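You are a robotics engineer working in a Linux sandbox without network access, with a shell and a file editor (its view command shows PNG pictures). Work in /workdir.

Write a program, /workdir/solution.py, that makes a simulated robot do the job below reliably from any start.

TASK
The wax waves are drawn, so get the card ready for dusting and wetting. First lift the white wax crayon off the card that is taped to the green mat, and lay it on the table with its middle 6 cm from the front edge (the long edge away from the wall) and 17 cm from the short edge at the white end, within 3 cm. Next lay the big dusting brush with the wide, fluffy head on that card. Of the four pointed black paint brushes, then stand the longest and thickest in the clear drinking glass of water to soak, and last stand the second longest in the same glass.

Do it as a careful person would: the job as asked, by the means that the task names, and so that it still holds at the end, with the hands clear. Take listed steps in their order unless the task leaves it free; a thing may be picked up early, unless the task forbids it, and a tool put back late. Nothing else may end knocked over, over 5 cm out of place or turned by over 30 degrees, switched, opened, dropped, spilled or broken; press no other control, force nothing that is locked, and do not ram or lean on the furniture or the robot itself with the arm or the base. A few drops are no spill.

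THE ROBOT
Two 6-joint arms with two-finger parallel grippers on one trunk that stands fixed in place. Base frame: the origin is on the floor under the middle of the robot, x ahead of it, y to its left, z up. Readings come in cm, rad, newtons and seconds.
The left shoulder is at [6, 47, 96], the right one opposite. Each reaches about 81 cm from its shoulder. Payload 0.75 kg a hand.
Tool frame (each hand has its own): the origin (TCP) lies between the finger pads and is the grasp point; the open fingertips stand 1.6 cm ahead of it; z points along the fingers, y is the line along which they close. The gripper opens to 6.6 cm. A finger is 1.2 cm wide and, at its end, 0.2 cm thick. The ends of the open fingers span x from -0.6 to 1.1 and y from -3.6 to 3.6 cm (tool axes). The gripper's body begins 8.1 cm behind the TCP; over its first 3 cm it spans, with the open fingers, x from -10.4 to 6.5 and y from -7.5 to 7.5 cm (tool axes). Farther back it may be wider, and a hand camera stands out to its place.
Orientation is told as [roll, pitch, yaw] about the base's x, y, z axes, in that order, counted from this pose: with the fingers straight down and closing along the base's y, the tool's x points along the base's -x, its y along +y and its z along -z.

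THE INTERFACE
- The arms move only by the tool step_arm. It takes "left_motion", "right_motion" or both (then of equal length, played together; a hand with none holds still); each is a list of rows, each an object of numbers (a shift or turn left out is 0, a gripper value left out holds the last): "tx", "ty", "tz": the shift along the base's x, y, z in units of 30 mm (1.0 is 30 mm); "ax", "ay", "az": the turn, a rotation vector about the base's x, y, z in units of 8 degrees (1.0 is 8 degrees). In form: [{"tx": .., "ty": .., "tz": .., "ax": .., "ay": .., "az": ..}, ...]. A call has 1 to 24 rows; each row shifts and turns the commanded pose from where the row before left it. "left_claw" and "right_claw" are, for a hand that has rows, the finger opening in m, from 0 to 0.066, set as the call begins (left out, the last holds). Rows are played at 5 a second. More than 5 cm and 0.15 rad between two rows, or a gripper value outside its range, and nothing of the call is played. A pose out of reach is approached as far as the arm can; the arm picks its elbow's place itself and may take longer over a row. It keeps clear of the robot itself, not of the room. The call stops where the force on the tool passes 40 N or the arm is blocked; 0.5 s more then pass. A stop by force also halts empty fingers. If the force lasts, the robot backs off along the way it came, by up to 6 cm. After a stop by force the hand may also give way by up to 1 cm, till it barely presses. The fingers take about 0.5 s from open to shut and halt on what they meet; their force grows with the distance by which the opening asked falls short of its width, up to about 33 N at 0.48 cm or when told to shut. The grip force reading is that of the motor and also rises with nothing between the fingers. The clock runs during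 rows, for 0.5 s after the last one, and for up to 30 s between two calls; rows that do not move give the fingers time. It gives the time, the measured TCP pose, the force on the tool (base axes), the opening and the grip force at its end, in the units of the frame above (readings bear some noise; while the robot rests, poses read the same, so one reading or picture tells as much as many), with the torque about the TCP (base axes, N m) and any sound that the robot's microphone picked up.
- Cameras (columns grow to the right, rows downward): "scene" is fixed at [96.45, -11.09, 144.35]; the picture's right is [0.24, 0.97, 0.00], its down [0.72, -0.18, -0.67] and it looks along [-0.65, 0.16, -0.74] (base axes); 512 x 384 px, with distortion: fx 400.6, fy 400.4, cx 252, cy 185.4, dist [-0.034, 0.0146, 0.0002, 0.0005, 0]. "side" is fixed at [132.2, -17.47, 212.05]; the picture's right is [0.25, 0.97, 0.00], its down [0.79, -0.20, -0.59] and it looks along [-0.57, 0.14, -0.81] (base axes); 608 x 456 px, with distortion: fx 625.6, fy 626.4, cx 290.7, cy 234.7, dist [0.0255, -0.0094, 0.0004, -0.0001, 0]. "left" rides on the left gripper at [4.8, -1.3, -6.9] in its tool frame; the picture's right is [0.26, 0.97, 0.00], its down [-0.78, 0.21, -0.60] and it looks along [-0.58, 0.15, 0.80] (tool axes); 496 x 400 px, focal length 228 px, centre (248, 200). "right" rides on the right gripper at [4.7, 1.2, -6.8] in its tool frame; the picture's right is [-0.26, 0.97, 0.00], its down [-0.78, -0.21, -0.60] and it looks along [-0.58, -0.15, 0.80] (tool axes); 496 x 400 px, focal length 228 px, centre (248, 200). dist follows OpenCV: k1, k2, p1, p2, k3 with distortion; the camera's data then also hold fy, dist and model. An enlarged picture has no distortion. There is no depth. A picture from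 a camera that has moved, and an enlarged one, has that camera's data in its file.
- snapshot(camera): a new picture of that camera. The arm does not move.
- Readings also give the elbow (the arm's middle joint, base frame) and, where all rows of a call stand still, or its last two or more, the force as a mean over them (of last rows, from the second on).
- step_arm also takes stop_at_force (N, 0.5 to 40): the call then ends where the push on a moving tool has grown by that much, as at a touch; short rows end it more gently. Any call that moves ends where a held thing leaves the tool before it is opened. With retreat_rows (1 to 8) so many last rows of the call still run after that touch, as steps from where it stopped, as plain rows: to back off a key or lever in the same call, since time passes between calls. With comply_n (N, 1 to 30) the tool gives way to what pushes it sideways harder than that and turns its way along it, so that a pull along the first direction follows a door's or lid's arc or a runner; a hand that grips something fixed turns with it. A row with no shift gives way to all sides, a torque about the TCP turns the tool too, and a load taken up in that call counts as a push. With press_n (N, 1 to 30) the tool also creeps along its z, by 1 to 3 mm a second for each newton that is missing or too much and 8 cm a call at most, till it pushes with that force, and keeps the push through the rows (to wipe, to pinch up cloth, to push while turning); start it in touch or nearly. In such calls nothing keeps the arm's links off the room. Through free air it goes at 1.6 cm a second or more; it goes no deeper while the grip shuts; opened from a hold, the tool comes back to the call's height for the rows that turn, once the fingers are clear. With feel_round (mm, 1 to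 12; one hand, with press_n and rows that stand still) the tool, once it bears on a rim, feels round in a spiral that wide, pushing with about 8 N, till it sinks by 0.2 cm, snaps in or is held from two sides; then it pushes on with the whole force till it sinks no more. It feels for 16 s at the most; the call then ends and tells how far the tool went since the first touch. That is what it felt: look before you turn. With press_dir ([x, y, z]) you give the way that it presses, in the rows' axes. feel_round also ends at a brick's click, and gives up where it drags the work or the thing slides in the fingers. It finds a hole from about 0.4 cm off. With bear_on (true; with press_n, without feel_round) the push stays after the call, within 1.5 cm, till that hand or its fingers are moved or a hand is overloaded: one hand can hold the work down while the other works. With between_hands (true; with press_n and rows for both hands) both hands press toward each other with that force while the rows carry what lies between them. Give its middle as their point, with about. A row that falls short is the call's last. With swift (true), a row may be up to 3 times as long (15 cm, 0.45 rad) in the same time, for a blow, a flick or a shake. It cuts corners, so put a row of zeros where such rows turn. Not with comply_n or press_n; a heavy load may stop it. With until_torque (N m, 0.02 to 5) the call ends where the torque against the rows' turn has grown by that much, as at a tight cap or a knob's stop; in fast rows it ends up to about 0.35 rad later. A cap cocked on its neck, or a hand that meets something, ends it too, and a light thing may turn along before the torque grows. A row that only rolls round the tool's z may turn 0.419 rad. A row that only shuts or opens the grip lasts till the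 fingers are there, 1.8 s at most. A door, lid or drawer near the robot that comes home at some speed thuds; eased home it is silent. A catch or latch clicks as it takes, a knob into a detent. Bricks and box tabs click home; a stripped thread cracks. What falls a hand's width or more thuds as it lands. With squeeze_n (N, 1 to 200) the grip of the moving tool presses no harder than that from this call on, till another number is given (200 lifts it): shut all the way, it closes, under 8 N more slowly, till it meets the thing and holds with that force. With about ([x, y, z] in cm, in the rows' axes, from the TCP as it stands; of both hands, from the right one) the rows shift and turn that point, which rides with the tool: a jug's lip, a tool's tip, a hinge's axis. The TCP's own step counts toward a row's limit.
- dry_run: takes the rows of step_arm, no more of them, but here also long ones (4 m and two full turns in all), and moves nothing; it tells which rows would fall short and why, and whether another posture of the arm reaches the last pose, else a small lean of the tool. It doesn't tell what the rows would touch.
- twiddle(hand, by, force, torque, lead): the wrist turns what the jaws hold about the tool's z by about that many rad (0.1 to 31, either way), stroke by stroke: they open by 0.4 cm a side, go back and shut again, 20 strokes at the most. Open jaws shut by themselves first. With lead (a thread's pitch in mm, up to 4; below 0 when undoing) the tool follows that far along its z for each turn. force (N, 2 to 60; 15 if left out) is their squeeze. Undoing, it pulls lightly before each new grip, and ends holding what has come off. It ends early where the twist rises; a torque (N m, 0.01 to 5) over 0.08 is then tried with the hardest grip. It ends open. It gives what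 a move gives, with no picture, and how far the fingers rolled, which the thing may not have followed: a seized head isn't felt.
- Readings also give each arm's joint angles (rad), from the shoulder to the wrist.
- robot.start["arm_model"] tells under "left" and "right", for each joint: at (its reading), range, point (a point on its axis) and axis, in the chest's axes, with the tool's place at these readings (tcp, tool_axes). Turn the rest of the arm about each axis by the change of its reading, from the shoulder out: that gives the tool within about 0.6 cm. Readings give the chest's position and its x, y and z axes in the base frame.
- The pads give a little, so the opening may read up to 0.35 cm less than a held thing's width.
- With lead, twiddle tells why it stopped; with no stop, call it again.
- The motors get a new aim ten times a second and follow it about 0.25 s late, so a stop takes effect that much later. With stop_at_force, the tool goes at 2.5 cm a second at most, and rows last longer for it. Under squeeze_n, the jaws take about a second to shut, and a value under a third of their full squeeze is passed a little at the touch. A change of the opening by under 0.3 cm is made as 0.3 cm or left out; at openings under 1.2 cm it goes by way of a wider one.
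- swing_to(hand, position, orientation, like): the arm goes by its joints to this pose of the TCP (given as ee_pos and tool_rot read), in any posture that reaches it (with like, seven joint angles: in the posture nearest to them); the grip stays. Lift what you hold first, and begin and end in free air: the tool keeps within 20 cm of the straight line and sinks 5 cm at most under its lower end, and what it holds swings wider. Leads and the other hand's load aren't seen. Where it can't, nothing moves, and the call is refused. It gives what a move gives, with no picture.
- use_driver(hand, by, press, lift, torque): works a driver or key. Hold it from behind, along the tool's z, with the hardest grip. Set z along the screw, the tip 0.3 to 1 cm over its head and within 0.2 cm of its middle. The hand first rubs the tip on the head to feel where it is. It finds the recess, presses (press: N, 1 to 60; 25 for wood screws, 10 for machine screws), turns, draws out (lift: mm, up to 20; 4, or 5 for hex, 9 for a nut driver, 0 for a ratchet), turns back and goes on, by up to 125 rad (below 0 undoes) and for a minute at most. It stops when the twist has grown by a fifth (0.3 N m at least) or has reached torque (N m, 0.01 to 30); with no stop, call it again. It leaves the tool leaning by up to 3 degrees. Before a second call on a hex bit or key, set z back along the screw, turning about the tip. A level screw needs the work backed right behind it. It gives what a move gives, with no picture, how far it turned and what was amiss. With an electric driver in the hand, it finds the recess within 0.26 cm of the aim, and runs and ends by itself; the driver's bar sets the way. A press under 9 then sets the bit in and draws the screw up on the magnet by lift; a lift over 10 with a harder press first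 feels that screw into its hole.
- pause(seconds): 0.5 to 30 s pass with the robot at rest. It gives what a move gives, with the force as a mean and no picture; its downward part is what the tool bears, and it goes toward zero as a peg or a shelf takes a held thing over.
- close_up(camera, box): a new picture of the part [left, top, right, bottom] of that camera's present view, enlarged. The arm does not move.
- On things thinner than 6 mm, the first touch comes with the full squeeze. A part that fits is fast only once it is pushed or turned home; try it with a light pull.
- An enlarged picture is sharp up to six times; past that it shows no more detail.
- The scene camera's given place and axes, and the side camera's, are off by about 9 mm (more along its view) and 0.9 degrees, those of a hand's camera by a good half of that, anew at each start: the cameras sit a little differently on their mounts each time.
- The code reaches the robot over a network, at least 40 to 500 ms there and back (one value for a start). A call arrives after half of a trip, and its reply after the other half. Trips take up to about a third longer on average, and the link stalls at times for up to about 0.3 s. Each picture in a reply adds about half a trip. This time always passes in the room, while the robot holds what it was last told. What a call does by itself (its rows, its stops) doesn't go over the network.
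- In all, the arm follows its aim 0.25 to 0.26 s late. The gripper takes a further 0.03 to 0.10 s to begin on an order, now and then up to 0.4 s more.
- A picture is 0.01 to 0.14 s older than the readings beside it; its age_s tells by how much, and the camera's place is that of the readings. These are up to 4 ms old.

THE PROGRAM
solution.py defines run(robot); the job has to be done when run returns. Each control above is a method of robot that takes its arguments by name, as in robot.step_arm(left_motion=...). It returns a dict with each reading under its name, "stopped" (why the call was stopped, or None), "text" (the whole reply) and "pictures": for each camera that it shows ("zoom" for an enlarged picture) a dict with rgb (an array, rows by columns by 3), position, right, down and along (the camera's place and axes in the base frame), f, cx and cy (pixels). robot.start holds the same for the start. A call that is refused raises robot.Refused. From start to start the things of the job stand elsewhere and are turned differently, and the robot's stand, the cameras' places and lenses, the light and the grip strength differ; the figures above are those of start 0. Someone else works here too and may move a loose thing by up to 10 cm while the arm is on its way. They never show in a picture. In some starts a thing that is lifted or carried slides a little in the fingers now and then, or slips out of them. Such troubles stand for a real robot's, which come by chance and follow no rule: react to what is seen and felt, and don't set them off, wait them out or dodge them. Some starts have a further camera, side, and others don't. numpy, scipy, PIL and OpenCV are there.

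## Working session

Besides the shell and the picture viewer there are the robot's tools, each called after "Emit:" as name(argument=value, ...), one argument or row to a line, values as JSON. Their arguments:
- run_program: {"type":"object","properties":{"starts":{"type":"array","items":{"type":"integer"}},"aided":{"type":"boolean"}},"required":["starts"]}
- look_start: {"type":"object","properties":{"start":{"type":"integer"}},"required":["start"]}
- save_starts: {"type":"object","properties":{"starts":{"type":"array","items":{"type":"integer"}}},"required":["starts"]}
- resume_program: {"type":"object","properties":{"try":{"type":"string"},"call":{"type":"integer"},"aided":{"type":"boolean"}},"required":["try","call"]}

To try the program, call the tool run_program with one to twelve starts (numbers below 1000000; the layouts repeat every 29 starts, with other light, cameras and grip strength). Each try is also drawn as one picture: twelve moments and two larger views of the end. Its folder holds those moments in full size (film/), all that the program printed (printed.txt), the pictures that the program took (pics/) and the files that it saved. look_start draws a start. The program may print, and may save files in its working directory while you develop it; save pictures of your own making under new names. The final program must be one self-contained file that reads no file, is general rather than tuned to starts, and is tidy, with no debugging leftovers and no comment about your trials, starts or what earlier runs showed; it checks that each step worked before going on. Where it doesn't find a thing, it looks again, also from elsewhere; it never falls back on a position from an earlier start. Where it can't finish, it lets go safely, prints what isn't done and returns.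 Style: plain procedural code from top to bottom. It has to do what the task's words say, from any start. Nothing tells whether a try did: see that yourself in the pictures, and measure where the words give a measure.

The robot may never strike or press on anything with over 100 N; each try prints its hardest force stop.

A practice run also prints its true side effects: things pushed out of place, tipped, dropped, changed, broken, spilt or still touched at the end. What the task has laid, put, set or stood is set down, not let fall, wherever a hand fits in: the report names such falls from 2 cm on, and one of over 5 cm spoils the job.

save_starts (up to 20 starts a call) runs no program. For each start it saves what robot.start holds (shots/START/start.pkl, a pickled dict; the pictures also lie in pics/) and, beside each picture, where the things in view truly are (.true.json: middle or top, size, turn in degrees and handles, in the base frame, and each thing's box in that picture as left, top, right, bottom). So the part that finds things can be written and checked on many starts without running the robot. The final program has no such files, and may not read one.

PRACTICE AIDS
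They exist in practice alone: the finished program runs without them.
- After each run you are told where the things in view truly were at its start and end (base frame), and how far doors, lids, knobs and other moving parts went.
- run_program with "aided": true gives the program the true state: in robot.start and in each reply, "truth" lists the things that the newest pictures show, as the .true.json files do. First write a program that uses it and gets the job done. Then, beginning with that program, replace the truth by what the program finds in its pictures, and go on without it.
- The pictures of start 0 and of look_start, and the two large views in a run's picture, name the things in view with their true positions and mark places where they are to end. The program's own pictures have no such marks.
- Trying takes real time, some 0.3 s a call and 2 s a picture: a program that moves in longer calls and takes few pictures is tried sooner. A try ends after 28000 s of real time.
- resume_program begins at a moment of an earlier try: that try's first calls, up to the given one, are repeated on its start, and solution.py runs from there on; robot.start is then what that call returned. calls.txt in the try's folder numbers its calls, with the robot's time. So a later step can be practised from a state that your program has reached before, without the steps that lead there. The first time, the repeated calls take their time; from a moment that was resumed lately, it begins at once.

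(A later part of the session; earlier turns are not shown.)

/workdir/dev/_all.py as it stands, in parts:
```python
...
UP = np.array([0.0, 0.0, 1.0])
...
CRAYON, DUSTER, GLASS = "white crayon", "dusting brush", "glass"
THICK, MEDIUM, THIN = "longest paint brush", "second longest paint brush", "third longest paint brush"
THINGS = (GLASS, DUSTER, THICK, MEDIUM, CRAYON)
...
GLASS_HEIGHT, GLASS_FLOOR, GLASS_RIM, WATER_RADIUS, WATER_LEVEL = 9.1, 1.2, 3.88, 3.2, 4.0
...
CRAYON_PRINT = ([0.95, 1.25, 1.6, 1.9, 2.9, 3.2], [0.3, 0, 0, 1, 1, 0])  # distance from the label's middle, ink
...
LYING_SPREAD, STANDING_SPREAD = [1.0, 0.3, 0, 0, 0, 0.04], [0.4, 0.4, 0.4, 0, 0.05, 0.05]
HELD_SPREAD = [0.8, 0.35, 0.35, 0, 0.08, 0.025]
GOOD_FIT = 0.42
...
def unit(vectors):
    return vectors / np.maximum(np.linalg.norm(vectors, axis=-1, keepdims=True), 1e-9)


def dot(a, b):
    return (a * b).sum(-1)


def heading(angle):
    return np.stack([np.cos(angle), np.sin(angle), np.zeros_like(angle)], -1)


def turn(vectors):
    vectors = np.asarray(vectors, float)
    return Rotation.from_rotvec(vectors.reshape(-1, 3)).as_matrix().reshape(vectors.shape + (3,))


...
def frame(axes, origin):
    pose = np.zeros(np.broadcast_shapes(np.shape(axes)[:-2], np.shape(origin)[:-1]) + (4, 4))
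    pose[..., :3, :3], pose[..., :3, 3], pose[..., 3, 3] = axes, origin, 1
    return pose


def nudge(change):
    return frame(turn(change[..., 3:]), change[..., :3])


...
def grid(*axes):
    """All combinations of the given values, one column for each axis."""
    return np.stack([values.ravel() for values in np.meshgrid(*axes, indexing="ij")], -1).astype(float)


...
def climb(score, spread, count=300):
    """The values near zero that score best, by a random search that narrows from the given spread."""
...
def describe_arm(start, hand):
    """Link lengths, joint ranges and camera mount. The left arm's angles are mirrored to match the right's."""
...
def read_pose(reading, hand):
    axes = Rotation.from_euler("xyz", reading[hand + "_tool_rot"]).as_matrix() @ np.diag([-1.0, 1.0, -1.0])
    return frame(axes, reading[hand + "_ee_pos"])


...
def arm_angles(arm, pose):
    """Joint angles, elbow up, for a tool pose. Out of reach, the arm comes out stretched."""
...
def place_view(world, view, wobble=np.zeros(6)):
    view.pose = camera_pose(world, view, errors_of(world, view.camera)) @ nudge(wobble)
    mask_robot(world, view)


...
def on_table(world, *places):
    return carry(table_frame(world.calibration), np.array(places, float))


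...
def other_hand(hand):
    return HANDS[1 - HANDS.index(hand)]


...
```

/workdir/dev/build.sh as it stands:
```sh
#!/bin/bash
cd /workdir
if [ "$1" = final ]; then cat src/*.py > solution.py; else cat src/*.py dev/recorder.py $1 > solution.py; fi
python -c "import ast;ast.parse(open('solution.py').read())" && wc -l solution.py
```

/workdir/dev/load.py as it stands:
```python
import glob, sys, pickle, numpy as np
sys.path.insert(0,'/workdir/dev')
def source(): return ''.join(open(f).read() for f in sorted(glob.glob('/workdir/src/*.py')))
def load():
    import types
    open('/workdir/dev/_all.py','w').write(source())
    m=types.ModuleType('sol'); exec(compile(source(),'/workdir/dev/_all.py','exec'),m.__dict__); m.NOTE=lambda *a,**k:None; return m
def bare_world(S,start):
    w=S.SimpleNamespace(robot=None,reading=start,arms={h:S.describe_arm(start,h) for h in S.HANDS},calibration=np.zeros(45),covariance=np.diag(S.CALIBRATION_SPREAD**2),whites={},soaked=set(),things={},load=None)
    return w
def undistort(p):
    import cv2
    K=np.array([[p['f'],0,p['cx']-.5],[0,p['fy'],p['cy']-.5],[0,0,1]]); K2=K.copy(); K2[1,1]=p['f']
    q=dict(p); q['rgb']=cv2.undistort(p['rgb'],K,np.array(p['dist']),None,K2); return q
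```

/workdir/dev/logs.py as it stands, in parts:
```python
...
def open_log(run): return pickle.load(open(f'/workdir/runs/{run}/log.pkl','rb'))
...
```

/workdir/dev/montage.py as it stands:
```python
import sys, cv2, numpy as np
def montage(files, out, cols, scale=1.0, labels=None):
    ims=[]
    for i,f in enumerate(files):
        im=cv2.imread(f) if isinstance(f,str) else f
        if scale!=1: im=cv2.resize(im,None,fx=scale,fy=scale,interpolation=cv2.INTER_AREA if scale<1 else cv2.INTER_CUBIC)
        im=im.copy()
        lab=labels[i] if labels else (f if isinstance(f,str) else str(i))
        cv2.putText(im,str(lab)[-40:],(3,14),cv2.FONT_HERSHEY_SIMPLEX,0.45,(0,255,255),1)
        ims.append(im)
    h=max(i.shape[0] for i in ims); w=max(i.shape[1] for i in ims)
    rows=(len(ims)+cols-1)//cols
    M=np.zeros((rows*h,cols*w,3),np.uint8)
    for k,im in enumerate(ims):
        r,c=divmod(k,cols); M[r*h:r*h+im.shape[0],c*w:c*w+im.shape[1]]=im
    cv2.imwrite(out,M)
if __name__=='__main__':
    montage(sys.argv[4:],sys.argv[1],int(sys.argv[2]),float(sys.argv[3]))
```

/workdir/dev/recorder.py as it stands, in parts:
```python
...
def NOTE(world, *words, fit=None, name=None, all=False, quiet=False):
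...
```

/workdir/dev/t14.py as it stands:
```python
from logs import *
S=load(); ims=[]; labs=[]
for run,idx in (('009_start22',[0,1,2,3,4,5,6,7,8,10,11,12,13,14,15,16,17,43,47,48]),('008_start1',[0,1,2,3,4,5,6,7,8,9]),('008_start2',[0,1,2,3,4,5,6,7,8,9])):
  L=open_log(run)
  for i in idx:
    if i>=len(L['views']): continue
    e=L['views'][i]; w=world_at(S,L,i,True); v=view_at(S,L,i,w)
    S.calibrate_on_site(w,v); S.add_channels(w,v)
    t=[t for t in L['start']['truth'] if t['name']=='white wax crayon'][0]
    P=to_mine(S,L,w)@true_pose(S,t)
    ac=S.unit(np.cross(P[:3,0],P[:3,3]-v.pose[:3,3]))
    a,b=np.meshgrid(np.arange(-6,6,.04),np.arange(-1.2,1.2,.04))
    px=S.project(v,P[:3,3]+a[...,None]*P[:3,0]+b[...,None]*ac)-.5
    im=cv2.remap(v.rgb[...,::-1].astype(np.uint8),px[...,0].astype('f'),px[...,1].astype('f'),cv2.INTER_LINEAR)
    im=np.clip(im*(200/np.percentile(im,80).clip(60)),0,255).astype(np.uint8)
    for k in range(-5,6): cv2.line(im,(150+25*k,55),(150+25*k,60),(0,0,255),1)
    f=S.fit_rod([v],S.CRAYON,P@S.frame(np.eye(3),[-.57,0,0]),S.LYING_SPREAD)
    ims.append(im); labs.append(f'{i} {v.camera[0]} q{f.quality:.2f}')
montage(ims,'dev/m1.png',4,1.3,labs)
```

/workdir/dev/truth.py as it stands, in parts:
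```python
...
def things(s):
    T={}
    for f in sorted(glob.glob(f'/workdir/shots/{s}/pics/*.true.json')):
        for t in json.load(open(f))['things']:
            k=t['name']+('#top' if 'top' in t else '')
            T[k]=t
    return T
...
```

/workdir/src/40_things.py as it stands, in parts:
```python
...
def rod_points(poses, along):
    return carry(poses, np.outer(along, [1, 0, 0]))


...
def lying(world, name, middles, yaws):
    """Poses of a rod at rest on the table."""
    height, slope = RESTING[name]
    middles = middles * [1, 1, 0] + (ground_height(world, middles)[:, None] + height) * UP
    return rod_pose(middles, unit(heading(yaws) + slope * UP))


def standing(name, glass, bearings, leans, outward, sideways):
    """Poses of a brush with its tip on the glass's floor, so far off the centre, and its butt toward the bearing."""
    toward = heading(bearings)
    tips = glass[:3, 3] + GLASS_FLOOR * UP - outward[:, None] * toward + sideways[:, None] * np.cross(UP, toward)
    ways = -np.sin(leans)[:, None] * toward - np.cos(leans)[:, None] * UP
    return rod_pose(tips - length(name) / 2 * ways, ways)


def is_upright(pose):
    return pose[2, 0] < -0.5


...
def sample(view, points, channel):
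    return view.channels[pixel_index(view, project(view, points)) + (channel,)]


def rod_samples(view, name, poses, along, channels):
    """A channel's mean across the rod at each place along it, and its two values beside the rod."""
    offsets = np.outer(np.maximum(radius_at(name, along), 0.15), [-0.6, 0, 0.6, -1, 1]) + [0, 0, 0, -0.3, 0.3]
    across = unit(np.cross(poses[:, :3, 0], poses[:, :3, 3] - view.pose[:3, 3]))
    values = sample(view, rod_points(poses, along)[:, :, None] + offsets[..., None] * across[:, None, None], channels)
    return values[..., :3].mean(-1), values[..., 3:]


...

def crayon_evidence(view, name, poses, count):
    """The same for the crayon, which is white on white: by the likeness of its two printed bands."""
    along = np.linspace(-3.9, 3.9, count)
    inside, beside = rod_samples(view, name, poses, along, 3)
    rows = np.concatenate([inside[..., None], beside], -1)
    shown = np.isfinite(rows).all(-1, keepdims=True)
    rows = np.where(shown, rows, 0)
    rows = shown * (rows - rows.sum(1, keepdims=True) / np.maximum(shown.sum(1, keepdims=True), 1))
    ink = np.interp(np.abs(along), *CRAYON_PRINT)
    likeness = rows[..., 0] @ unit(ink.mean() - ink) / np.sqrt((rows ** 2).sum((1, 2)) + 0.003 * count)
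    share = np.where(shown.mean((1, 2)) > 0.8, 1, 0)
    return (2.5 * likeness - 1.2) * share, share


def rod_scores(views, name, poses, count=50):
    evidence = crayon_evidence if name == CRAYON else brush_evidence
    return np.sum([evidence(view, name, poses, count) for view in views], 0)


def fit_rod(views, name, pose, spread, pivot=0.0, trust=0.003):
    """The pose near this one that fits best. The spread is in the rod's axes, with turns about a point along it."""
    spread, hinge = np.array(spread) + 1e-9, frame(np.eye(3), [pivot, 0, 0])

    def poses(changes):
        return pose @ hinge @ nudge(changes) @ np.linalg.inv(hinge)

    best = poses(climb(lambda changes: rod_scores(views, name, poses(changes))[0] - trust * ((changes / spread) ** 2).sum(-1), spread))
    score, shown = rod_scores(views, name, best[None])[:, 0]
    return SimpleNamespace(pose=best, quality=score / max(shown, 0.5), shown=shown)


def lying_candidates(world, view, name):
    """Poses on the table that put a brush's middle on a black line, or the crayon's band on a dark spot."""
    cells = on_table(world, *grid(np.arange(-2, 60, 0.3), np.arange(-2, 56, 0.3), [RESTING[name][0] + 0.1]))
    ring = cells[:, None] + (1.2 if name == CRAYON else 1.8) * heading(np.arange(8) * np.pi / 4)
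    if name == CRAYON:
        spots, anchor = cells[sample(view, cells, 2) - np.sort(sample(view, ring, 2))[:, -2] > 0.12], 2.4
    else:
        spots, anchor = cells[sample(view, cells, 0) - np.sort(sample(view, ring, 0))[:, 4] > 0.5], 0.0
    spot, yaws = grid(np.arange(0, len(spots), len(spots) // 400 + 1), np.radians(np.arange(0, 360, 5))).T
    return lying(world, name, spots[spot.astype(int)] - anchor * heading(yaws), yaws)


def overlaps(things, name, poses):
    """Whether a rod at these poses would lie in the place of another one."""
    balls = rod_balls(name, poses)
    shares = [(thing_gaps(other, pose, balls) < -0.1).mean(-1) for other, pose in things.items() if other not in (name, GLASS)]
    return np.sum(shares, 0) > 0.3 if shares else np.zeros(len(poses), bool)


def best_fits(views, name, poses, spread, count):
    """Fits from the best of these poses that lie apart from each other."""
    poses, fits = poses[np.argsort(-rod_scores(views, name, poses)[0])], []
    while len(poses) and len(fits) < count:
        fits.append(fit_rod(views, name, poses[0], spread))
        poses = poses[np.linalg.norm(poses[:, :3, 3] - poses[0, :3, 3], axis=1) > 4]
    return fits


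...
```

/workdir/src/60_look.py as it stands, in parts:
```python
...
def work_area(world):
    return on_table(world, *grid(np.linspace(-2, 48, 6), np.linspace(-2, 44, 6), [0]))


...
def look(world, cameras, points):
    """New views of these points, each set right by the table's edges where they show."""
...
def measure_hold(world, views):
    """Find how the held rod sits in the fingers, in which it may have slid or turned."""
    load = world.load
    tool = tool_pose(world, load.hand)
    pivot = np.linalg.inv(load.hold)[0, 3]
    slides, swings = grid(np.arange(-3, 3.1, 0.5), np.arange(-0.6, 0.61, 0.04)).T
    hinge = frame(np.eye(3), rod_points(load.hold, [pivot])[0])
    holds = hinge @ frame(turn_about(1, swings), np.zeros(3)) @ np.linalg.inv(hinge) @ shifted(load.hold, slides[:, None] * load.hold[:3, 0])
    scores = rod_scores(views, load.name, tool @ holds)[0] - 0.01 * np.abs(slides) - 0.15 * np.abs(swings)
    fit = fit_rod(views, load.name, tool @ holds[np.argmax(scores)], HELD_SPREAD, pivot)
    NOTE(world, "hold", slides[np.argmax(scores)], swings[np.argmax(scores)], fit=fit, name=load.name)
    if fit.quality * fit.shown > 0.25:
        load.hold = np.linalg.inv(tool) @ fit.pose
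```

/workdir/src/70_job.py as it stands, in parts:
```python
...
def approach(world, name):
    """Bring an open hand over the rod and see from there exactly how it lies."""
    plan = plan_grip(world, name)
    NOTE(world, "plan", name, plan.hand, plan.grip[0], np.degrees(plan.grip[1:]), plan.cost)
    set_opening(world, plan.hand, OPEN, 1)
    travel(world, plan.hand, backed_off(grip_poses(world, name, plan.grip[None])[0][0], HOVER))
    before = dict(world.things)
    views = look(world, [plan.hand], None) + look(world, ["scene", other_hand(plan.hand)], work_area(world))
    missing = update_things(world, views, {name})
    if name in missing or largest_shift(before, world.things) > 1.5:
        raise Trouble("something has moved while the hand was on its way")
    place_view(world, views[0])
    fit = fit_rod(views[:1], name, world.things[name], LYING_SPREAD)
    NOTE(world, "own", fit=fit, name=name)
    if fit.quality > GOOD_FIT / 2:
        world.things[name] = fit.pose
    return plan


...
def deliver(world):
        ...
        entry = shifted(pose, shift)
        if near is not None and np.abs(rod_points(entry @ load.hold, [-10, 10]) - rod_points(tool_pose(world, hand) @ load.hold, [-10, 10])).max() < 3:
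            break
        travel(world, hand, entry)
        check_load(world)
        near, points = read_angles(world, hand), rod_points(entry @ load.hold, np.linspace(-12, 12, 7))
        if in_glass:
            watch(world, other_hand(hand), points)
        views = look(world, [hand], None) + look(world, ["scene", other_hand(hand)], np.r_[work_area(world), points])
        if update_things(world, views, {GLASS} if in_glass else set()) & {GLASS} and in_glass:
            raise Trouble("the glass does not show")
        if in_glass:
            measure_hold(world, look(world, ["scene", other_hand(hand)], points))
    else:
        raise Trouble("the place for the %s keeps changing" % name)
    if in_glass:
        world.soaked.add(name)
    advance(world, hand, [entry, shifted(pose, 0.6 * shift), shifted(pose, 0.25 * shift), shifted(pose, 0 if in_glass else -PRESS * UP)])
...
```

View /workdir/dev/m1.png

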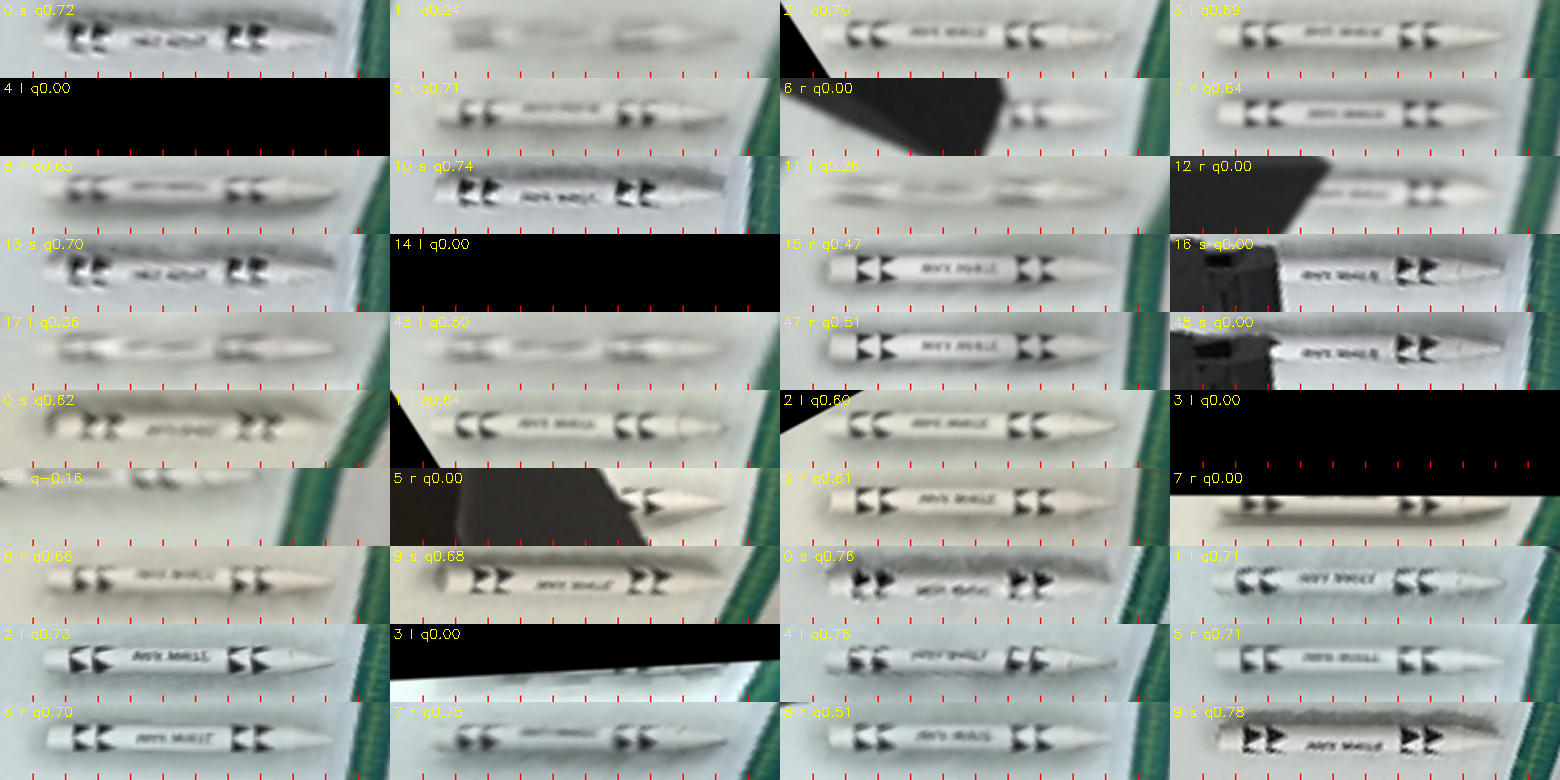

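```bash
cd /workdir && export OPENBLAS_NUM_THREADS=1 && python - <<'E'
p='src/40_things.py'; s=open(p).read()
a=s.index('def crayon_evidence'); b=s.index('def lying_candidates')
s=s[:a]+'''def crayon_evidence(view, name, poses, count):
    """The same for the crayon, which is white on white: by the likeness of its two printed bands."""
    along = np.linspace(-3.9, 3.9, count)
    inside, beside = rod_samples(view, name, poses, along, 3)
    rows = np.concatenate([inside[..., None], beside], -1)
    shown = np.isfinite(rows).all(-1, keepdims=True)
    rows = np.where(shown, rows, 0)
    rows = shown * (rows - rows.sum(1, keepdims=True) / np.maximum(shown.sum(1, keepdims=True), 1))
    rows, ink = gaussian_filter1d(rows, count / 35, 1), gaussian_filter1d(np.interp(np.abs(along), *CRAYON_PRINT), count / 35)
    likeness = rows[..., 0] @ unit(ink.mean() - ink) / np.sqrt((rows ** 2).sum((1, 2)) + 0.002 * count)
    share = np.where(shown.mean((1, 2)) > 0.8, 1, 0)
    return (2.5 * likeness - 1.3) * share, share


def rod_evidence(view, name, poses, count=50):
    return (crayon_evidence if name == CRAYON else brush_evidence)(view, name, poses, count)


def fit_rod(view, name, pose, spread, pivot=0.0):
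    """The pose near this one that fits best. The spread is in the rod's axes, with turns about a point along it."""
    spread, hinge = np.array(spread) + 1e-9, frame(np.eye(3), [pivot, 0, 0])

    def poses(changes):
        return pose @ hinge @ nudge(changes) @ np.linalg.inv(hinge)

    best = poses(climb(lambda changes: rod_evidence(view, name, poses(changes))[0] - 0.003 * dot(changes / spread, changes / spread), spread))
    score, shown = np.ravel(rod_evidence(view, name, best[None]))
    return SimpleNamespace(pose=best, quality=score / max(shown, 0.5), shown=shown)


'''+s[b:]
a=s.index('def best_fits')
s=s[:a]+'''def best_fits(view, name, poses, spread, count):
    """Fits from the best of these poses that lie apart from each other."""
    poses, fits = poses[np.argsort(-rod_evidence(view, name, poses)[0])], []
    while len(poses) and len(fits) < count:
        fits.append(fit_rod(view, name, poses[0], spread))
        poses = poses[np.linalg.norm(poses[:, :3, 3] - poses[0, :3, 3], axis=1) > 4]
    return fits


def has_better_rival(world, view, name, fit):
    """Whether a brush of another length and thickness explains this place better."""
    for rival in {DUSTER, THICK, MEDIUM, THIN} - {name} if name != CRAYON else ():
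        shifts, flips = grid(np.arange(-3, 3.1, 0.5), [0, np.pi]).T
        poses = lying(world, rival, rod_points(fit.pose, shifts), np.arctan2(fit.pose[1, 0], fit.pose[0, 0]) + flips)
        if best_fits(view, rival, poses, LYING_SPREAD, 1)[0].quality > fit.quality:
            return True
    return False


def search_rod(world, view, name):
    """The best fit of a rod anywhere on the table or, for a paint brush, in the glass; or None."""
    poses = lying_candidates(world, view, name)
    poses = poses[np.argsort(-rod_evidence(view, name, poses, 16)[0])[:800]]
    fits = best_fits(view, name, poses[~overlaps(world.things, name, poses)], LYING_SPREAD, 3)
    if name in world.soaked and GLASS in world.things:
        trials = grid(np.radians(np.arange(0, 360, 5)), np.radians(np.arange(20, 47, 3)), [2, 2.8], np.arange(-2, 2.1, 0.8))
        poses = standing(name, world.things[GLASS], *trials.T)
        fits += best_fits(view, name, poses[~overlaps(world.things, name, poses)], STANDING_SPREAD, 2)
    for fit in sorted(fits, key=lambda fit: -fit.quality * fit.shown):
        if fit.quality > GOOD_FIT and fit.shown > 0.6 and (is_upright(fit.pose) or not has_better_rival(world, view, name, fit)):
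            return fit
    return None


def glass_evidence(view, places, count=32):
    """How well a view shows the glass's dark rim and its bluish water at these places, and how much shows."""
    ring = heading(np.arange(count) * 2 * np.pi / count)[:, None]
    rim = ring * (GLASS_RIM + np.array([[0], [-0.45], [0.45]])) + GLASS_HEIGHT * UP
    water = ring * (WATER_RADIUS + np.array([[-0.5], [0.5]])) + WATER_LEVEL * UP
    light, cool = sample(view, places[:, None, None] + rim, 3), sample(view, places[:, None, None] + water, 4)
    ridge = np.clip((light[..., 1:].min(-1) - light[..., 0]) / 0.2, -0.3, 1)
    tint = np.clip((cool[..., 0] - cool[..., 1]) / 0.08, -1, 1) * (cool[..., 0] < 0.5)
    return (2 * np.nansum(ridge, -1) + np.nansum(tint, -1)) / (3 * count), np.isfinite(ridge).mean(-1)


def fit_glass(view, place):
    place = place + climb(lambda shifts: glass_evidence(view, place + shifts)[0], np.array([0.4, 0.4, 0]), 120)
    score, shown = np.ravel(glass_evidence(view, place[None]))
    return SimpleNamespace(pose=frame(np.eye(3), place), quality=1.3 * score / max(shown, 0.5), shown=shown)


def search_glass(world, view):
    places = on_table(world, *grid(np.arange(0, 50, 0.4), np.arange(0, 45, 0.4), [0]))
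    fit = fit_glass(view, places[glass_evidence(view, places, 16)[0].argmax()])
    return fit if fit.quality > GOOD_FIT and fit.shown > 0.6 else None


def refit(view, name, pose):
    if name == GLASS:
        return fit_glass(view, pose[:3, 3])
    return fit_rod(view, name, pose, STANDING_SPREAD if is_upright(pose) else LYING_SPREAD)


def locate(world, views, name, wanted):
    """A thing's fit in the first view that shows it: near its last place, or else anywhere. None if there is none."""
    gone = wanted
    for view in views if name in world.things else ():
        fit = refit(view, name, world.things[name])
        NOTE(world, "  follow", view.camera, fit=fit, name=name, quiet=fit.quality > GOOD_FIT + 0.1 or fit.shown < 0.5)
        if fit.shown > 0.5 and fit.quality > GOOD_FIT + 0.1:
            return fit
        gone = gone or fit.shown > 0.7
    for view in views if gone else ():
        fit = search_glass(world, view) if name == GLASS else search_rod(world, view, name)
        NOTE(world, "  search", view.camera, fit=fit, name=name)
        if fit:
            return fit
    return None


def update_things(world, views, wanted):
    """Bring the things' poses up to date, and tell which of the wanted ones don't show."""
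    missing = set()
    for name in THINGS:
        if not world.load or name != world.load.name:
            fit = locate(world, views, name, name in wanted)
            if fit:
                world.things[name] = fit.pose
            elif name in wanted:
                missing.add(name)
    return missing


'''
open(p,'w').write(s)

p='src/60_look.py'; s=open(p).read()
a=s.index('    scores = rod_scores(views')
s=s[:a]+'''    fits = []
    for view in views:
        scores = rod_evidence(view, load.name, tool @ holds)[0] - 0.01 * np.abs(slides) - 0.15 * np.abs(swings)
        fits.append(fit_rod(view, load.name, tool @ holds[np.argmax(scores)], HELD_SPREAD, pivot))
        NOTE(world, "hold", view.camera, slides[np.argmax(scores)], swings[np.argmax(scores)], fit=fits[-1], name=load.name)
    NOTE(world, "assumed", fit=SimpleNamespace(pose=tool @ load.hold, quality=0, shown=0), name=load.name)
    fit = max(fits, key=lambda fit: fit.quality * fit.shown)
    if fit.quality * fit.shown > 0.25:
        load.hold = np.linalg.inv(tool) @ fit.pose


'''
open(p,'w').write(s)
p='src/70_job.py'; s=open(p).read()
s=s.replace('''    views = look(world, [plan.hand], None) + look(world, ["scene", other_hand(plan.hand)], work_area(world))
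''','''    views = look(world, ["scene"], work_area(world)) + look(world, [plan.hand], None)
''').replace('''    place_view(world, views[0])
    fit = fit_rod(views[:1], name, world.things[name], LYING_SPREAD)''','''    place_view(world, views[1])
    fit = fit_rod(views[1], name, world.things[name], LYING_SPREAD)''')
s=s.replace('''        views = look(world, [hand], None) + look(world, ["scene", other_hand(hand)], np.r_[work_area(world), points])
''','''        views = look(world, ["scene", other_hand(hand)], work_area(world)) + look(world, [hand], None)
''')
open(p,'w').write(s)
E
sed -i 's/S.fit_rod(\[v\]/S.fit_rod(v/' dev/t14.py; sed -i 's/^montage(.*/print(labs)/' dev/t14.py; python dev/t14.py; dev/build.sh
```

```text
['0 s q0.84', '1 l q0.13', '2 l q0.82', '3 l q0.77', '4 l q-0.00', '5 l q0.76', '6 r q-0.00', '7 r q0.73', '8 r q0.55', '10 s q0.88', '11 l q0.16', '12 r q-0.00', '13 s q0.85', '14 l q-0.00', '15 r q0.63', '16 s q-0.00', '17 l q0.21', '43 l q0.40', '47 r q0.59', '48 s q-0.00', '0 s q0.66', '1 l q0.73', '2 l q0.71', '3 l q-0.00', '4 l q-0.27', '5 r q-0.00', '6 r q0.79', '7 r q-0.00', '8 r q0.81', '9 s q0.85', '0 s q0.93', '1 l q0.84', '2 l q0.93', '3 l q-0.00', '4 l q0.87', '5 r q0.84', '6 r q0.94', '7 r q0.79', '8 r q0.64', '9 s q0.98']
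1414 solution.py
```

Emit:
run_program(
  starts=[22],
  aided=true,
)

```text
start 22: the program ran to its end; ended at 292 s after 146 calls; force stops 0; side effects: none; picture: runs/010_start22/film.png
truly, at the start (base frame, cm): white wax crayon middle [37.9, -17.8, 76.7], turned 79.0 degrees; front of the craft table top [35.5, -55.0, 76.0], turned -90.0 degrees; soft dusting brush middle [34.0, -6.0, 77.0], turned 0.0 degrees; watercolour card middle [38.8, -18.9, 76.2], turned -90.0 degrees; thick paint brush middle [49.4, 3.9, 76.6], turned -87.0 degrees; brush glass top [30.5, 14.5, 77.2], turned -122.0 degrees; medium paint brush middle [43.1, 7.6, 76.4], turned -83.0 degrees; brush glass middle [30.5, 14.5, 80.6], turned -122.0 degrees; bottom-edge tape strip middle [31.8, -18.9, 76.2], turned -90.0 degrees; left-edge tape strip middle [39.0, -13.5, 76.3], turned 180.0 degrees; small craft mat middle [39.0, -19.0, 76.1], turned -90.0 degrees; right-edge tape strip middle [38.9, -24.4, 76.3], turned -180.0 degrees; top-edge tape strip middle [45.7, -18.9, 76.2], turned -90.0 degrees; flat greeting card middle [59.0, -2.0, 76.0], turned -93.0 degrees; practice card middle [61.0, -16.0, 76.0], turned -86.0 degrees; fine paint brush middle [62.2, -32.7, 76.3], turned 4.0 degrees
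truly, at the end (base frame, cm): white wax crayon middle [27.6, 2.4, 76.4], turned -42.0 degrees; front of the craft table top [35.5, -55.0, 76.0], turned -90.0 degrees; soft dusting brush middle [41.9, -19.4, 77.3], turned 179.0 degrees; watercolour card middle [38.6, -19.9, 76.2], turned -90.0 degrees; thick paint brush middle [27.4, 12.5, 86.2], turned 27.0 degrees; brush glass top [30.5, 14.5, 77.2], turned -122.0 degrees; medium paint brush middle [27.6, 13.7, 85.1], turned 26.0 degrees; brush glass middle [30.5, 14.5, 80.6], turned -122.0 degrees; right-edge tape strip middle [38.7, -25.3, 76.3], turned -179.0 degrees; bottom-edge tape strip middle [31.6, -19.8, 76.2], turned -90.0 degrees; small craft mat middle [38.8, -19.9, 76.1], turned -90.0 degrees; top-edge tape strip middle [45.5, -19.9, 76.2], turned -90.0 degrees; left-edge tape strip middle [38.7, -14.4, 76.3], turned 180.0 degrees; fine paint brush middle [62.2, -32.7, 76.3], turned 4.0 degrees
3.2/-83.0 pitch 0.6/1
[122 v41 253s] leg left off [-0.24  0.15 -0.07] turn [0.65 0.14 0.04]
[123 v41 254s] leg left off [ 0.05  0.07 -0.19] turn [-0.09  0.02  0.11]
[124 v41 256s] leg left off [ 0.18 -0.01  0.64] turn [-0.32 -0.25  0.08]
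[125 v41 258s] shut left off [ 0.3  -0.35  0.24] 0.75 26.7
[126 v41 260s] leg left off [-0.37  0.02 -2.29] turn [ 1.1   1.37 -0.52]
[134 v46 271s] hold scene -0.5 0.04 second longest q 0.09 shown 0.76 err(rod axes) [-0.02  0.01  0.04] yaw 17.2/17.0 pitch -63.0/70
[134 v46 271s] hold right 0.0 0.0 second longest q 0.96 shown 0.70 err(rod axes) [ 0.03 -0.43 -0.3 ] yaw 19.8/17.0 pitch -63.0/70
[134 v46 271s] assumed second longest q 0.00 shown 0.00 err(rod axes) [ 0.32 -0.16  0.11] yaw 18.3/17.0 pitch -63.1/70
[135 v46 276s] leg left off [0.08 0.18 0.1 ] turn [ 0.03 -0.16 -0.08]
[136 v46 277s] leg left off [-0.25 -0.24  0.  ] turn [-0.06  0.3   0.07]
[137 v46 279s] leg left off [-0.02 -0.01  0.01] turn [ 0.2   0.07 -0.23]
[138 v46 281s] leg left off [-0.06  0.11  0.03] turn [0.04 0.11 0.01]
[138 v46 281s] release second longest q 0.00 shown 0.00 err(rod axes) [ 0.12 -0.27 -0.26] yaw 29.7/27.0 pitch -64.3/69
[140 v46 284s] leg left off [-0.25  0.19 -1.32] turn [0.92 1.78 0.16]
[141 v46 287s] leg left off [ 0.07 -0.12  0.01] turn [-0.05  0.47 -0.05]
[146 v49 292s]   follow scene longest paint  q 0.00 shown 1.00 err(rod axes) [-3.96 -2.55 -1.97] yaw 154.8/27.0 pitch -66.2/53
[146 v49 292s]   follow left longest paint  q -0.73 shown 0.79 err(rod axes) [-3.63 -1.92 -1.63] yaw 135.1/27.0 pitch -70.1/53
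[146 v49 292s]   search scene longest paint  q 0.63 shown 1.00 err(rod axes) [-3.03 -3.07 -2.78] yaw 160.0/27.0 pitch -56.1/53
[146 v49 292s]   follow scene second longest q -0.08 shown 1.00 err(rod axes) [-0.58 -0.38  0.02] yaw 26.0/26.0 pitch -65.6/53
[146 v49 292s]   follow left second longest q -0.01 shown 0.67 err(rod axes) [-0.53 -0.33  1.65] yaw 29.5/26.0 pitch -61.9/53
[146 v49 292s]   search scene second longest q 0.46 shown 1.00 err(rod axes) [-3.34 -2.22 -2.15] yaw 157.7/26.0 pitch -57.6/53
[146 v49 292s] round set()
       glass err [-0.13 -0.02  0.01]
       white crayon err(rod axes) [ 0.68 -0.07  0.13] yaw 138.0/-42.0 pitch 0.4/65
       dusting brush err(rod axes) [ 0.58 -0.01  0.29] yaw 179.5/179.0 pitch 2.6/3
       longest paint  err(rod axes) [-3.03 -3.07 -2.78] yaw 160.0/27.0 pitch -56.1/53
       second longest err(rod axes) [-3.34 -2.22 -2.15] yaw 157.7/26.0 pitch -57.6/53
The job is done.
cpu 38.6 pictures 49
```

```bash
cd /workdir && cat runs/010_start22/printed.txt | cut -c1-170 | head -110
```

```text
[31 v13 78s]   search scene glass q 1.11 shown 1.00 err [-0.29 -0.11  0.  ]
[31 v13 78s]   search scene dusting brush q 0.89 shown 1.00 err(rod axes) [ 0.18 -0.21 -0.02] yaw -0.8/0.0 pitch 2.9/3
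[31 v13 78s]   search scene longest paint  q 0.76 shown 1.00 err(rod axes) [ 0.3  -0.05 -0.05] yaw -87.3/-87.0 pitch -0.0/0
[31 v13 78s]   search scene second longest q 0.81 shown 1.00 err(rod axes) [ 0.19 -0.08  0.02] yaw -83.5/-83.0 pitch 0.6/1
[31 v13 78s]   search scene white crayon q 0.86 shown 1.00 err(rod axes) [ 1.11 -0.02 -0.08] yaw -100.8/79.0 pitch 0.0/0
[31 v13 78s] round set()
       glass err [-0.29 -0.11  0.  ]
       dusting brush err(rod axes) [ 0.18 -0.21 -0.02] yaw -0.8/0.0 pitch 2.9/3
       longest paint  err(rod axes) [ 0.3  -0.05 -0.05] yaw -87.3/-87.0 pitch -0.0/0
       second longest err(rod axes) [ 0.19 -0.08  0.02] yaw -83.5/-83.0 pitch 0.6/1
       white crayon err(rod axes) [ 1.11 -0.02 -0.08] yaw -100.8/79.0 pitch 0.0/0
[31 v13 78s] plan white crayon right 0.0 [  0.   0. 180.] 0.0
[36 v15 92s] own white crayon q 0.56 shown 1.00 err(rod axes) [ 0.5   0.07 -0.13] yaw -100.9/79.0 pitch 0.0/0
[38 v15 96s] leg right off [0.08 0.06 0.15] turn [-0.05 -0.22  0.13]
[39 v15 98s] leg right off [0.15 0.21 0.15] turn [ 0.13 -0.12 -0.2 ]
[40 v15 99s] leg right off [0.05 0.12 0.68] turn [ 0.42 -0.36  0.12]
[41 v15 101s] shut right off [0.15 0.26 0.29] 0.75 26.0
[42 v15 103s] leg right off [-0.79 -0.76 -2.6 ] turn [-2.02  2.3   0.17]
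[47 v18 112s] leg right off [-0.16 -0.14 -1.55] turn [-1.33  0.7   0.09]
[48 v18 113s] leg right off [-0.08 -0.08 -0.09] turn [-0.19  0.26  0.1 ]
[49 v18 115s] leg right off [0.14 0.14 1.32] turn [ 1.15 -0.54  0.03]
[50 v18 116s] leg right off [0.14 0.05 0.62] turn [ 0.74 -0.36 -0.11]
[50 v18 116s] release white crayon q 0.00 shown 0.00 err(rod axes) [-0.   -0.23  0.01] yaw 139.3/-41.0 pitch 0.2/7
[52 v18 120s] leg right off [-0.17 -0.53 -2.22] turn [-1.96  0.96 -0.17]
[53 v18 122s] leg right off [-0.1   0.02 -0.07] turn [-0.56  0.01  0.34]
[57 v21 126s] round set()
       glass err [-0.15  0.15  0.01]
       dusting brush err(rod axes) [ 0.73  0.15 -0.01] yaw -0.1/0.0 pitch 2.9/3
       longest paint  err(rod axes) [-0.2   0.27 -0.04] yaw -87.1/-87.0 pitch 0.0/0
       second longest err(rod axes) [-0.2   0.21  0.03] yaw -82.7/-83.0 pitch 0.6/1
       white crayon err(rod axes) [ 0.78 -0.2   0.14] yaw 138.1/-42.0 pitch 0.4/65
[57 v21 126s] plan dusting brush right -0.5 [ 10.   0. 180.] 0.12
[63 v23 143s]   follow scene white crayon q 0.38 shown 1.00 err(rod axes) [ 0.61 -0.04  0.14] yaw 137.8/-42.0 pitch 0.5/65
[63 v23 143s]   search scene white crayon none
[63 v23 143s]   search right white crayon none
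[63 v23 143s] own dusting brush q 0.96 shown 0.71 err(rod axes) [ 1.06  0.17 -0.01] yaw 0.2/0.0 pitch 2.9/3
[65 v23 150s] leg right off [-0.19 -0.01  0.  ] turn [-0.34 -0.15 -0.08]
[66 v23 152s] leg right off [ 0.12 -0.01  0.  ] turn [ 0.37 -0.04  0.08]
[67 v23 153s] leg right off [-0.2   0.01  0.74] turn [-0.03  0.18 -0.21]
[68 v23 156s] shut right off [0.21 0.23 0.34] 1.8 18.9
[69 v23 158s] leg right off [-0.02 -0.52 -2.49] turn [-2.02  1.06  0.02]
[75 v26 170s] leg right off [-0.11 -0.01 -0.62] turn [-0.63  0.76 -0.25]
[76 v26 171s] leg right off [0.1  0.06 0.72] turn [ 0.37 -0.56 -0.5 ]
[77 v26 173s] leg right off [0.19 0.05 0.37] turn [ 0.59 -0.45  0.41]
[78 v26 174s] leg right off [0.13 0.01 0.83] turn [ 0.39 -0.3  -0.01]
[78 v26 174s] release dusting brush q 0.00 shown 0.00 err(rod axes) [0.83 0.11 0.39] yaw -179.9/179.0 pitch 2.6/3
[80 v26 178s] leg right off [-0.76 -0.44 -1.96] turn [-1.23  1.51  0.27]
[81 v26 180s] leg right off [-0.05 -0.09 -1.22] turn [-0.98  1.2  -0.26]
[85 v29 183s] round set()
       glass err [-0.13 -0.02  0.01]
       longest paint  err(rod axes) [ 0.02  0.23 -0.04] yaw -87.2/-87.0 pitch 0.0/0
       second longest err(rod axes) [0.12 0.15 0.03] yaw -83.4/-83.0 pitch 0.6/1
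       white crayon err(rod axes) [ 0.71 -0.25  0.13] yaw 137.8/-42.0 pitch 0.4/65
       dusting brush err(rod axes) [ 0.56 -0.05  0.29] yaw 179.6/179.0 pitch 2.6/3
[85 v29 183s] plan longest paint brush left -2.5 [ 20.   8. 180.] 1.3
[89 v31 190s] own longest paint  q 0.87 shown 0.85 err(rod axes) [-0.39  0.12 -0.04] yaw -86.5/-87.0 pitch -0.0/0
[91 v31 194s] leg left off [ 0.03 -0.04  0.38] turn [-0.18 -0.26  0.17]
[92 v31 196s] leg left off [-0.4   0.36 -0.38] turn [0.52 0.4  0.26]
[93 v31 197s] leg left off [ 0.42 -0.06  0.8 ] turn [-0.35 -0.44 -0.13]
[94 v31 199s] shut left off [ 0.49 -0.45  0.34] 0.97 20.0
[95 v31 202s] leg left off [-0.57 -0.11 -2.57] turn [ 0.95  1.46 -0.18]
[103 v36 214s] hold scene 0.0 0.0 longest paint  q 0.13 shown 0.61 err(rod axes) [-0.46 -0.17  0.32] yaw 18.4/19.0 pitch -58.8/61
[103 v36 214s] hold right 0.0 0.0 longest paint  q 0.99 shown 0.76 err(rod axes) [ 0.37 -0.22 -0.17] yaw 23.2/19.0 pitch -57.5/61
[103 v36 214s] assumed longest paint  q 0.00 shown 0.00 err(rod axes) [-0.13 -0.16  0.13] yaw 17.7/19.0 pitch -58.8/61
[104 v36 219s] leg left off [-0.26  0.28 -0.35] turn [ 0.12  0.24 -0.6 ]
[105 v36 221s] leg left off [-0.01 -0.34  0.32] turn [-0.14 -0.41 -0.28]
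[106 v36 223s] leg left off [-0.02  0.05  0.02] turn [-0.23  0.13  0.37]
[107 v36 225s] leg left off [-0.02 -0.15  0.07] turn [0.04 0.05 0.12]
[107 v36 225s] release longest paint  q 0.00 shown 0.00 err(rod axes) [ 0.41 -0.04 -0.22] yaw 29.8/26.0 pitch -60.2/62
[109 v36 228s] leg left off [-0.37  0.21 -1.5 ] turn [1.48 1.9  0.26]
[110 v36 230s] leg left off [ 0.2  -0.12 -0.08] turn [-0.21  0.41 -0.22]
[115 v39 235s]   follow scene longest paint  q 0.21 shown 1.00 err(rod axes) [-0.32 -0.8   0.77] yaw 31.0/28.0 pitch -56.1/53
[115 v39 235s]   search scene longest paint  q 0.62 shown 1.00 err(rod axes) [-2.85 -2.33 -2.16] yaw 143.0/28.0 pitch -69.1/53
[115 v39 235s] round set()
       glass err [-0.13 -0.02  0.01]
       second longest err(rod axes) [0.11 0.16 0.03] yaw -83.6/-83.0 pitch 0.6/1
       white crayon err(rod axes) [ 0.69 -0.07  0.13] yaw 138.1/-42.0 pitch 0.4/65
       dusting brush err(rod axes) [ 0.58 -0.05  0.29] yaw 179.6/179.0 pitch 2.6/3
       longest paint  err(rod axes) [-2.85 -2.33 -2.16] yaw 143.0/28.0 pitch -69.1/53
[115 v39 235s] plan second longest paint brush left -2.0 [10.  0.  0.] 0.6
[120 v41 247s] own second longest q 0.88 shown 0.88 err(rod axes) [ 0.17 -0.02  0.03] yaw -83.2/-83.0 pitch 0.6/1
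[122 v41 253s] leg left off [-0.24  0.15 -0.07] turn [0.65 0.14 0.04]
[123 v41 254s] leg left off [ 0.05  0.07 -0.19] turn [-0.09  0.02  0.11]
[124 v41 256s] leg left off [ 0.18 -0.01  0.64] turn [-0.32 -0.25  0.08]
[125 v41 258s] shut left off [ 0.3  -0.35  0.24] 0.75 26.7
[126 v41 260s] leg left off [-0.37  0.02 -2.29] turn [ 1.1   1.37 -0.52]
[134 v46 271s] hold scene -0.5 0.04 second longest q 0.09 shown 0.76 err(rod axes) [-0.02  0.01  0.04] yaw 17.2/17.0 pitch -63.0/70
[134 v46 271s] hold right 0.0 0.0 second longest q 0.96 shown 0.70 err(rod axes) [ 0.03 -0.43 -0.3 ] yaw 19.8/17.0 pitch -63.0/70
[134 v46 271s] assumed second longest q 0.00 shown 0.00 err(rod axes) [ 0.32 -0.16  0.11] yaw 18.3/17.0 pitch -63.1/70
[135 v46 276s] leg left off [0.08 0.18 0.1 ] turn [ 0.03 -0.16 -0.08]
[136 v46 277s] leg left off [-0.25 -0.24  0.  ] turn [-0.06  0.3   0.07]
[137 v46 279s] leg left off [-0.02 -0.01  0.01] turn [ 0.2   0.07 -0.23]
[138 v46 281s] leg left off [-0.06  0.11  0.03] turn [0.04 0.11 0.01]
[138 v46 281s] release second longest q 0.00 shown 0.00 err(rod axes) [ 0.12 -0.27 -0.26] yaw 29.7/27.0 pitch -64.3/69
[140 v46 284s] leg left off [-0.25  0.19 -1.32] turn [0.92 1.78 0.16]
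[141 v46 287s] leg left off [ 0.07 -0.12  0.01] turn [-0.05  0.47 -0.05]
[146 v49 292s]   follow scene longest paint  q 0.00 shown 1.00 err(rod axes) [-3.96 -2.55 -1.97] yaw 154.8/27.0 pitch -66.2/53
[146 v49 292s]   follow left longest paint  q -0.73 shown 0.79 err(rod axes) [-3.63 -1.92 -1.63] yaw 135.1/27.0 pitch -70.1/53
[146 v49 292s]   search scene longest paint  q 0.63 shown 1.00 err(rod axes) [-3.03 -3.07 -2.78] yaw 160.0/27.0 pitch -56.1/53
[146 v49 292s]   follow scene second longest q -0.08 shown 1.00 err(rod axes) [-0.58 -0.38  0.02] yaw 26.0/26.0 pitch -65.6/53
[146 v49 292s]   follow left second longest q -0.01 shown 0.67 err(rod axes) [-0.53 -0.33  1.65] yaw 29.5/26.0 pitch -61.9/53
[146 v49 292s]   search scene second longest q 0.46 shown 1.00 err(rod axes) [-3.34 -2.22 -2.15] yaw 157.7/26.0 pitch -57.6/53
[146 v49 292s] round set()
       glass err [-0.13 -0.02  0.01]
       white crayon err(rod axes) [ 0.68 -0.07  0.13] yaw 138.0/-42.0 pitch 0.4/65
       dusting brush err(rod axes) [ 0.58 -0.01  0.29] yaw 179.5/179.0 pitch 2.6/3
       longest paint  err(rod axes) [-3.03 -3.07 -2.78] yaw 160.0/27.0 pitch -56.1/53
       second longest err(rod axes) [-3.34 -2.22 -2.15] yaw 157.7/26.0 pitch -57.6/53
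The job is done.
cpu 38.6 pictures 49
```

View /workdir/runs/010_start22/film.png

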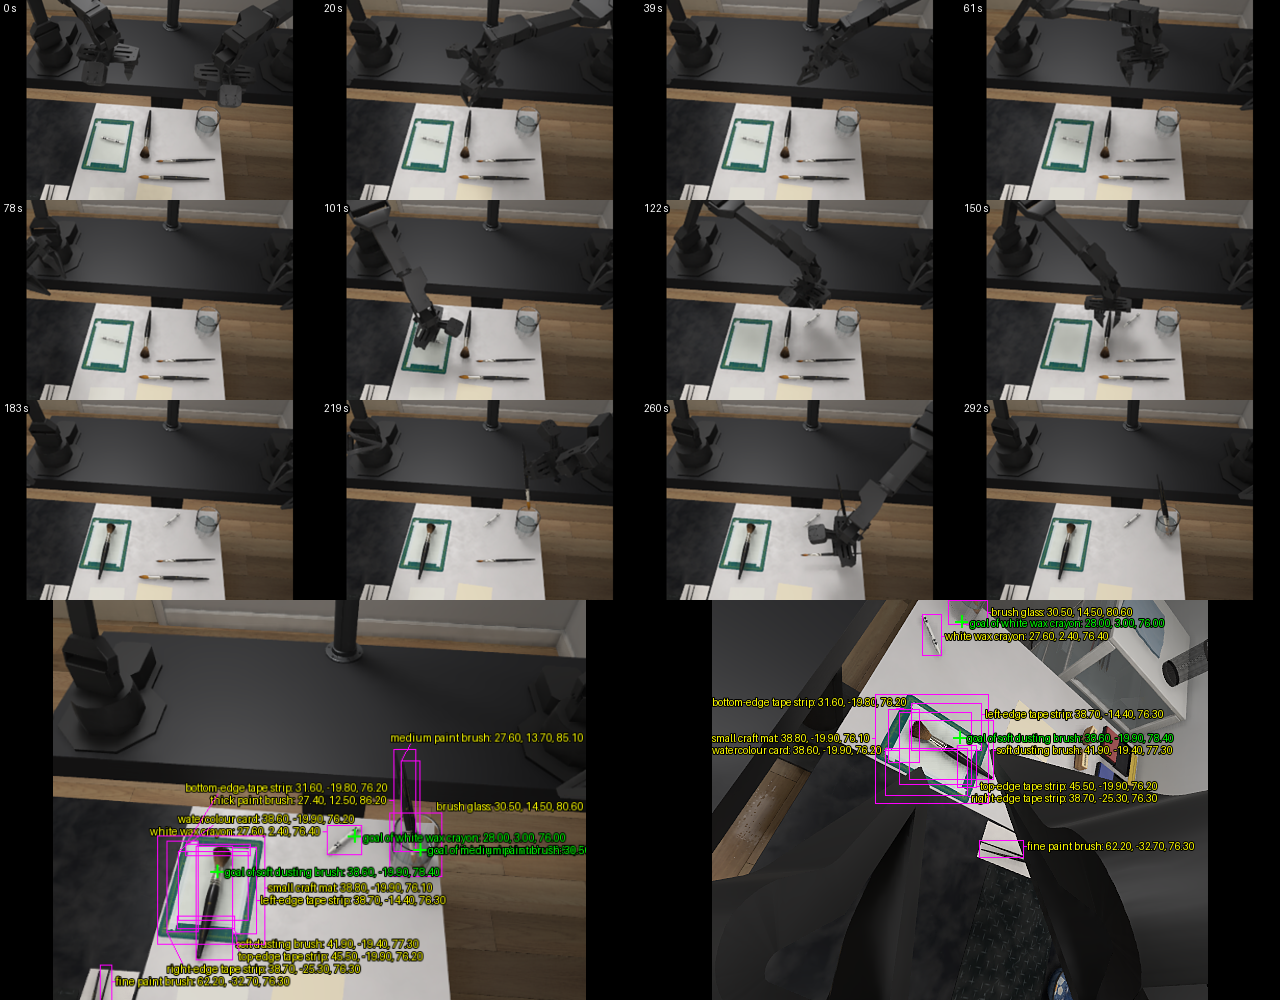

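```bash
cd /workdir && export OPENBLAS_NUM_THREADS=1 && cat > dev/t15.py <<'E'
from logs import *
import matplotlib; matplotlib.use('Agg'); import matplotlib.pyplot as plt
S=load()
def lags(run):
    L=open_log(run); st=L['start']; arms={h:S.describe_arm(st,h) for h in S.HANDS}
    cmd={h:S.read_pose(st,h) for h in S.HANDS}; out=[]
    state={h:np.zeros(6) for h in S.HANDS}
    for m in L['moves']:
        for h in S.HANDS:
            rows=m['arguments'].get(h+'_motion')
            if not rows: continue
            qs=[S.arm_angles(arms[h],cmd[h])]
            for r in rows:
                t=np.array([r.get(a,0) for a in ('tx','ty','tz')])*3; w=np.array([r.get(a,0) for a in ('ax','ay','az')])*np.radians(8)
                cmd[h]=S.frame(S.turn(w)@cmd[h][:3,:3],cmd[h][:3,3]+t); qs.append(S.arm_angles(arms[h],cmd[h]))
            q=np.array(m['reply'][h+'_joint angles'])[arms[h].joints]*arms[h].signs
            qp=S.arm_angles(arms[h],S.read_pose(m['reply'],h))
            out.append(dict(call=m['call'],hand=h,qs=np.array(qs),q=q,qp=qp,z=m['reply'][h+'_ee_pos'][2],arm=arms[h],still=not rows[-1],F=m['reply'][h+'_ft_force']))
    return out
if __name__=='__main__':
    out=lags(sys.argv[1])
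    for o in out:
        if o['hand']==sys.argv[2]: print(o['call'],len(o['qs']),'z%.1f'%o['z'],'move',(1000*(o['qs'][-1]-o['qs'][max(0,len(o['qs'])-8)])).round(0),'lag',(1000*(o['qs'][-1]-o['q'])).round(0))
E
python dev/t15.py 010_start22 right
```

```text
Traceback (most recent call last):
  File "/workdir/dev/t15.py", line 2, in <module>
    import matplotlib; matplotlib.use('Agg'); import matplotlib.pyplot as plt
    ^^^^^^^^^^^^^^^^^
ModuleNotFoundError: No module named 'matplotlib'
```

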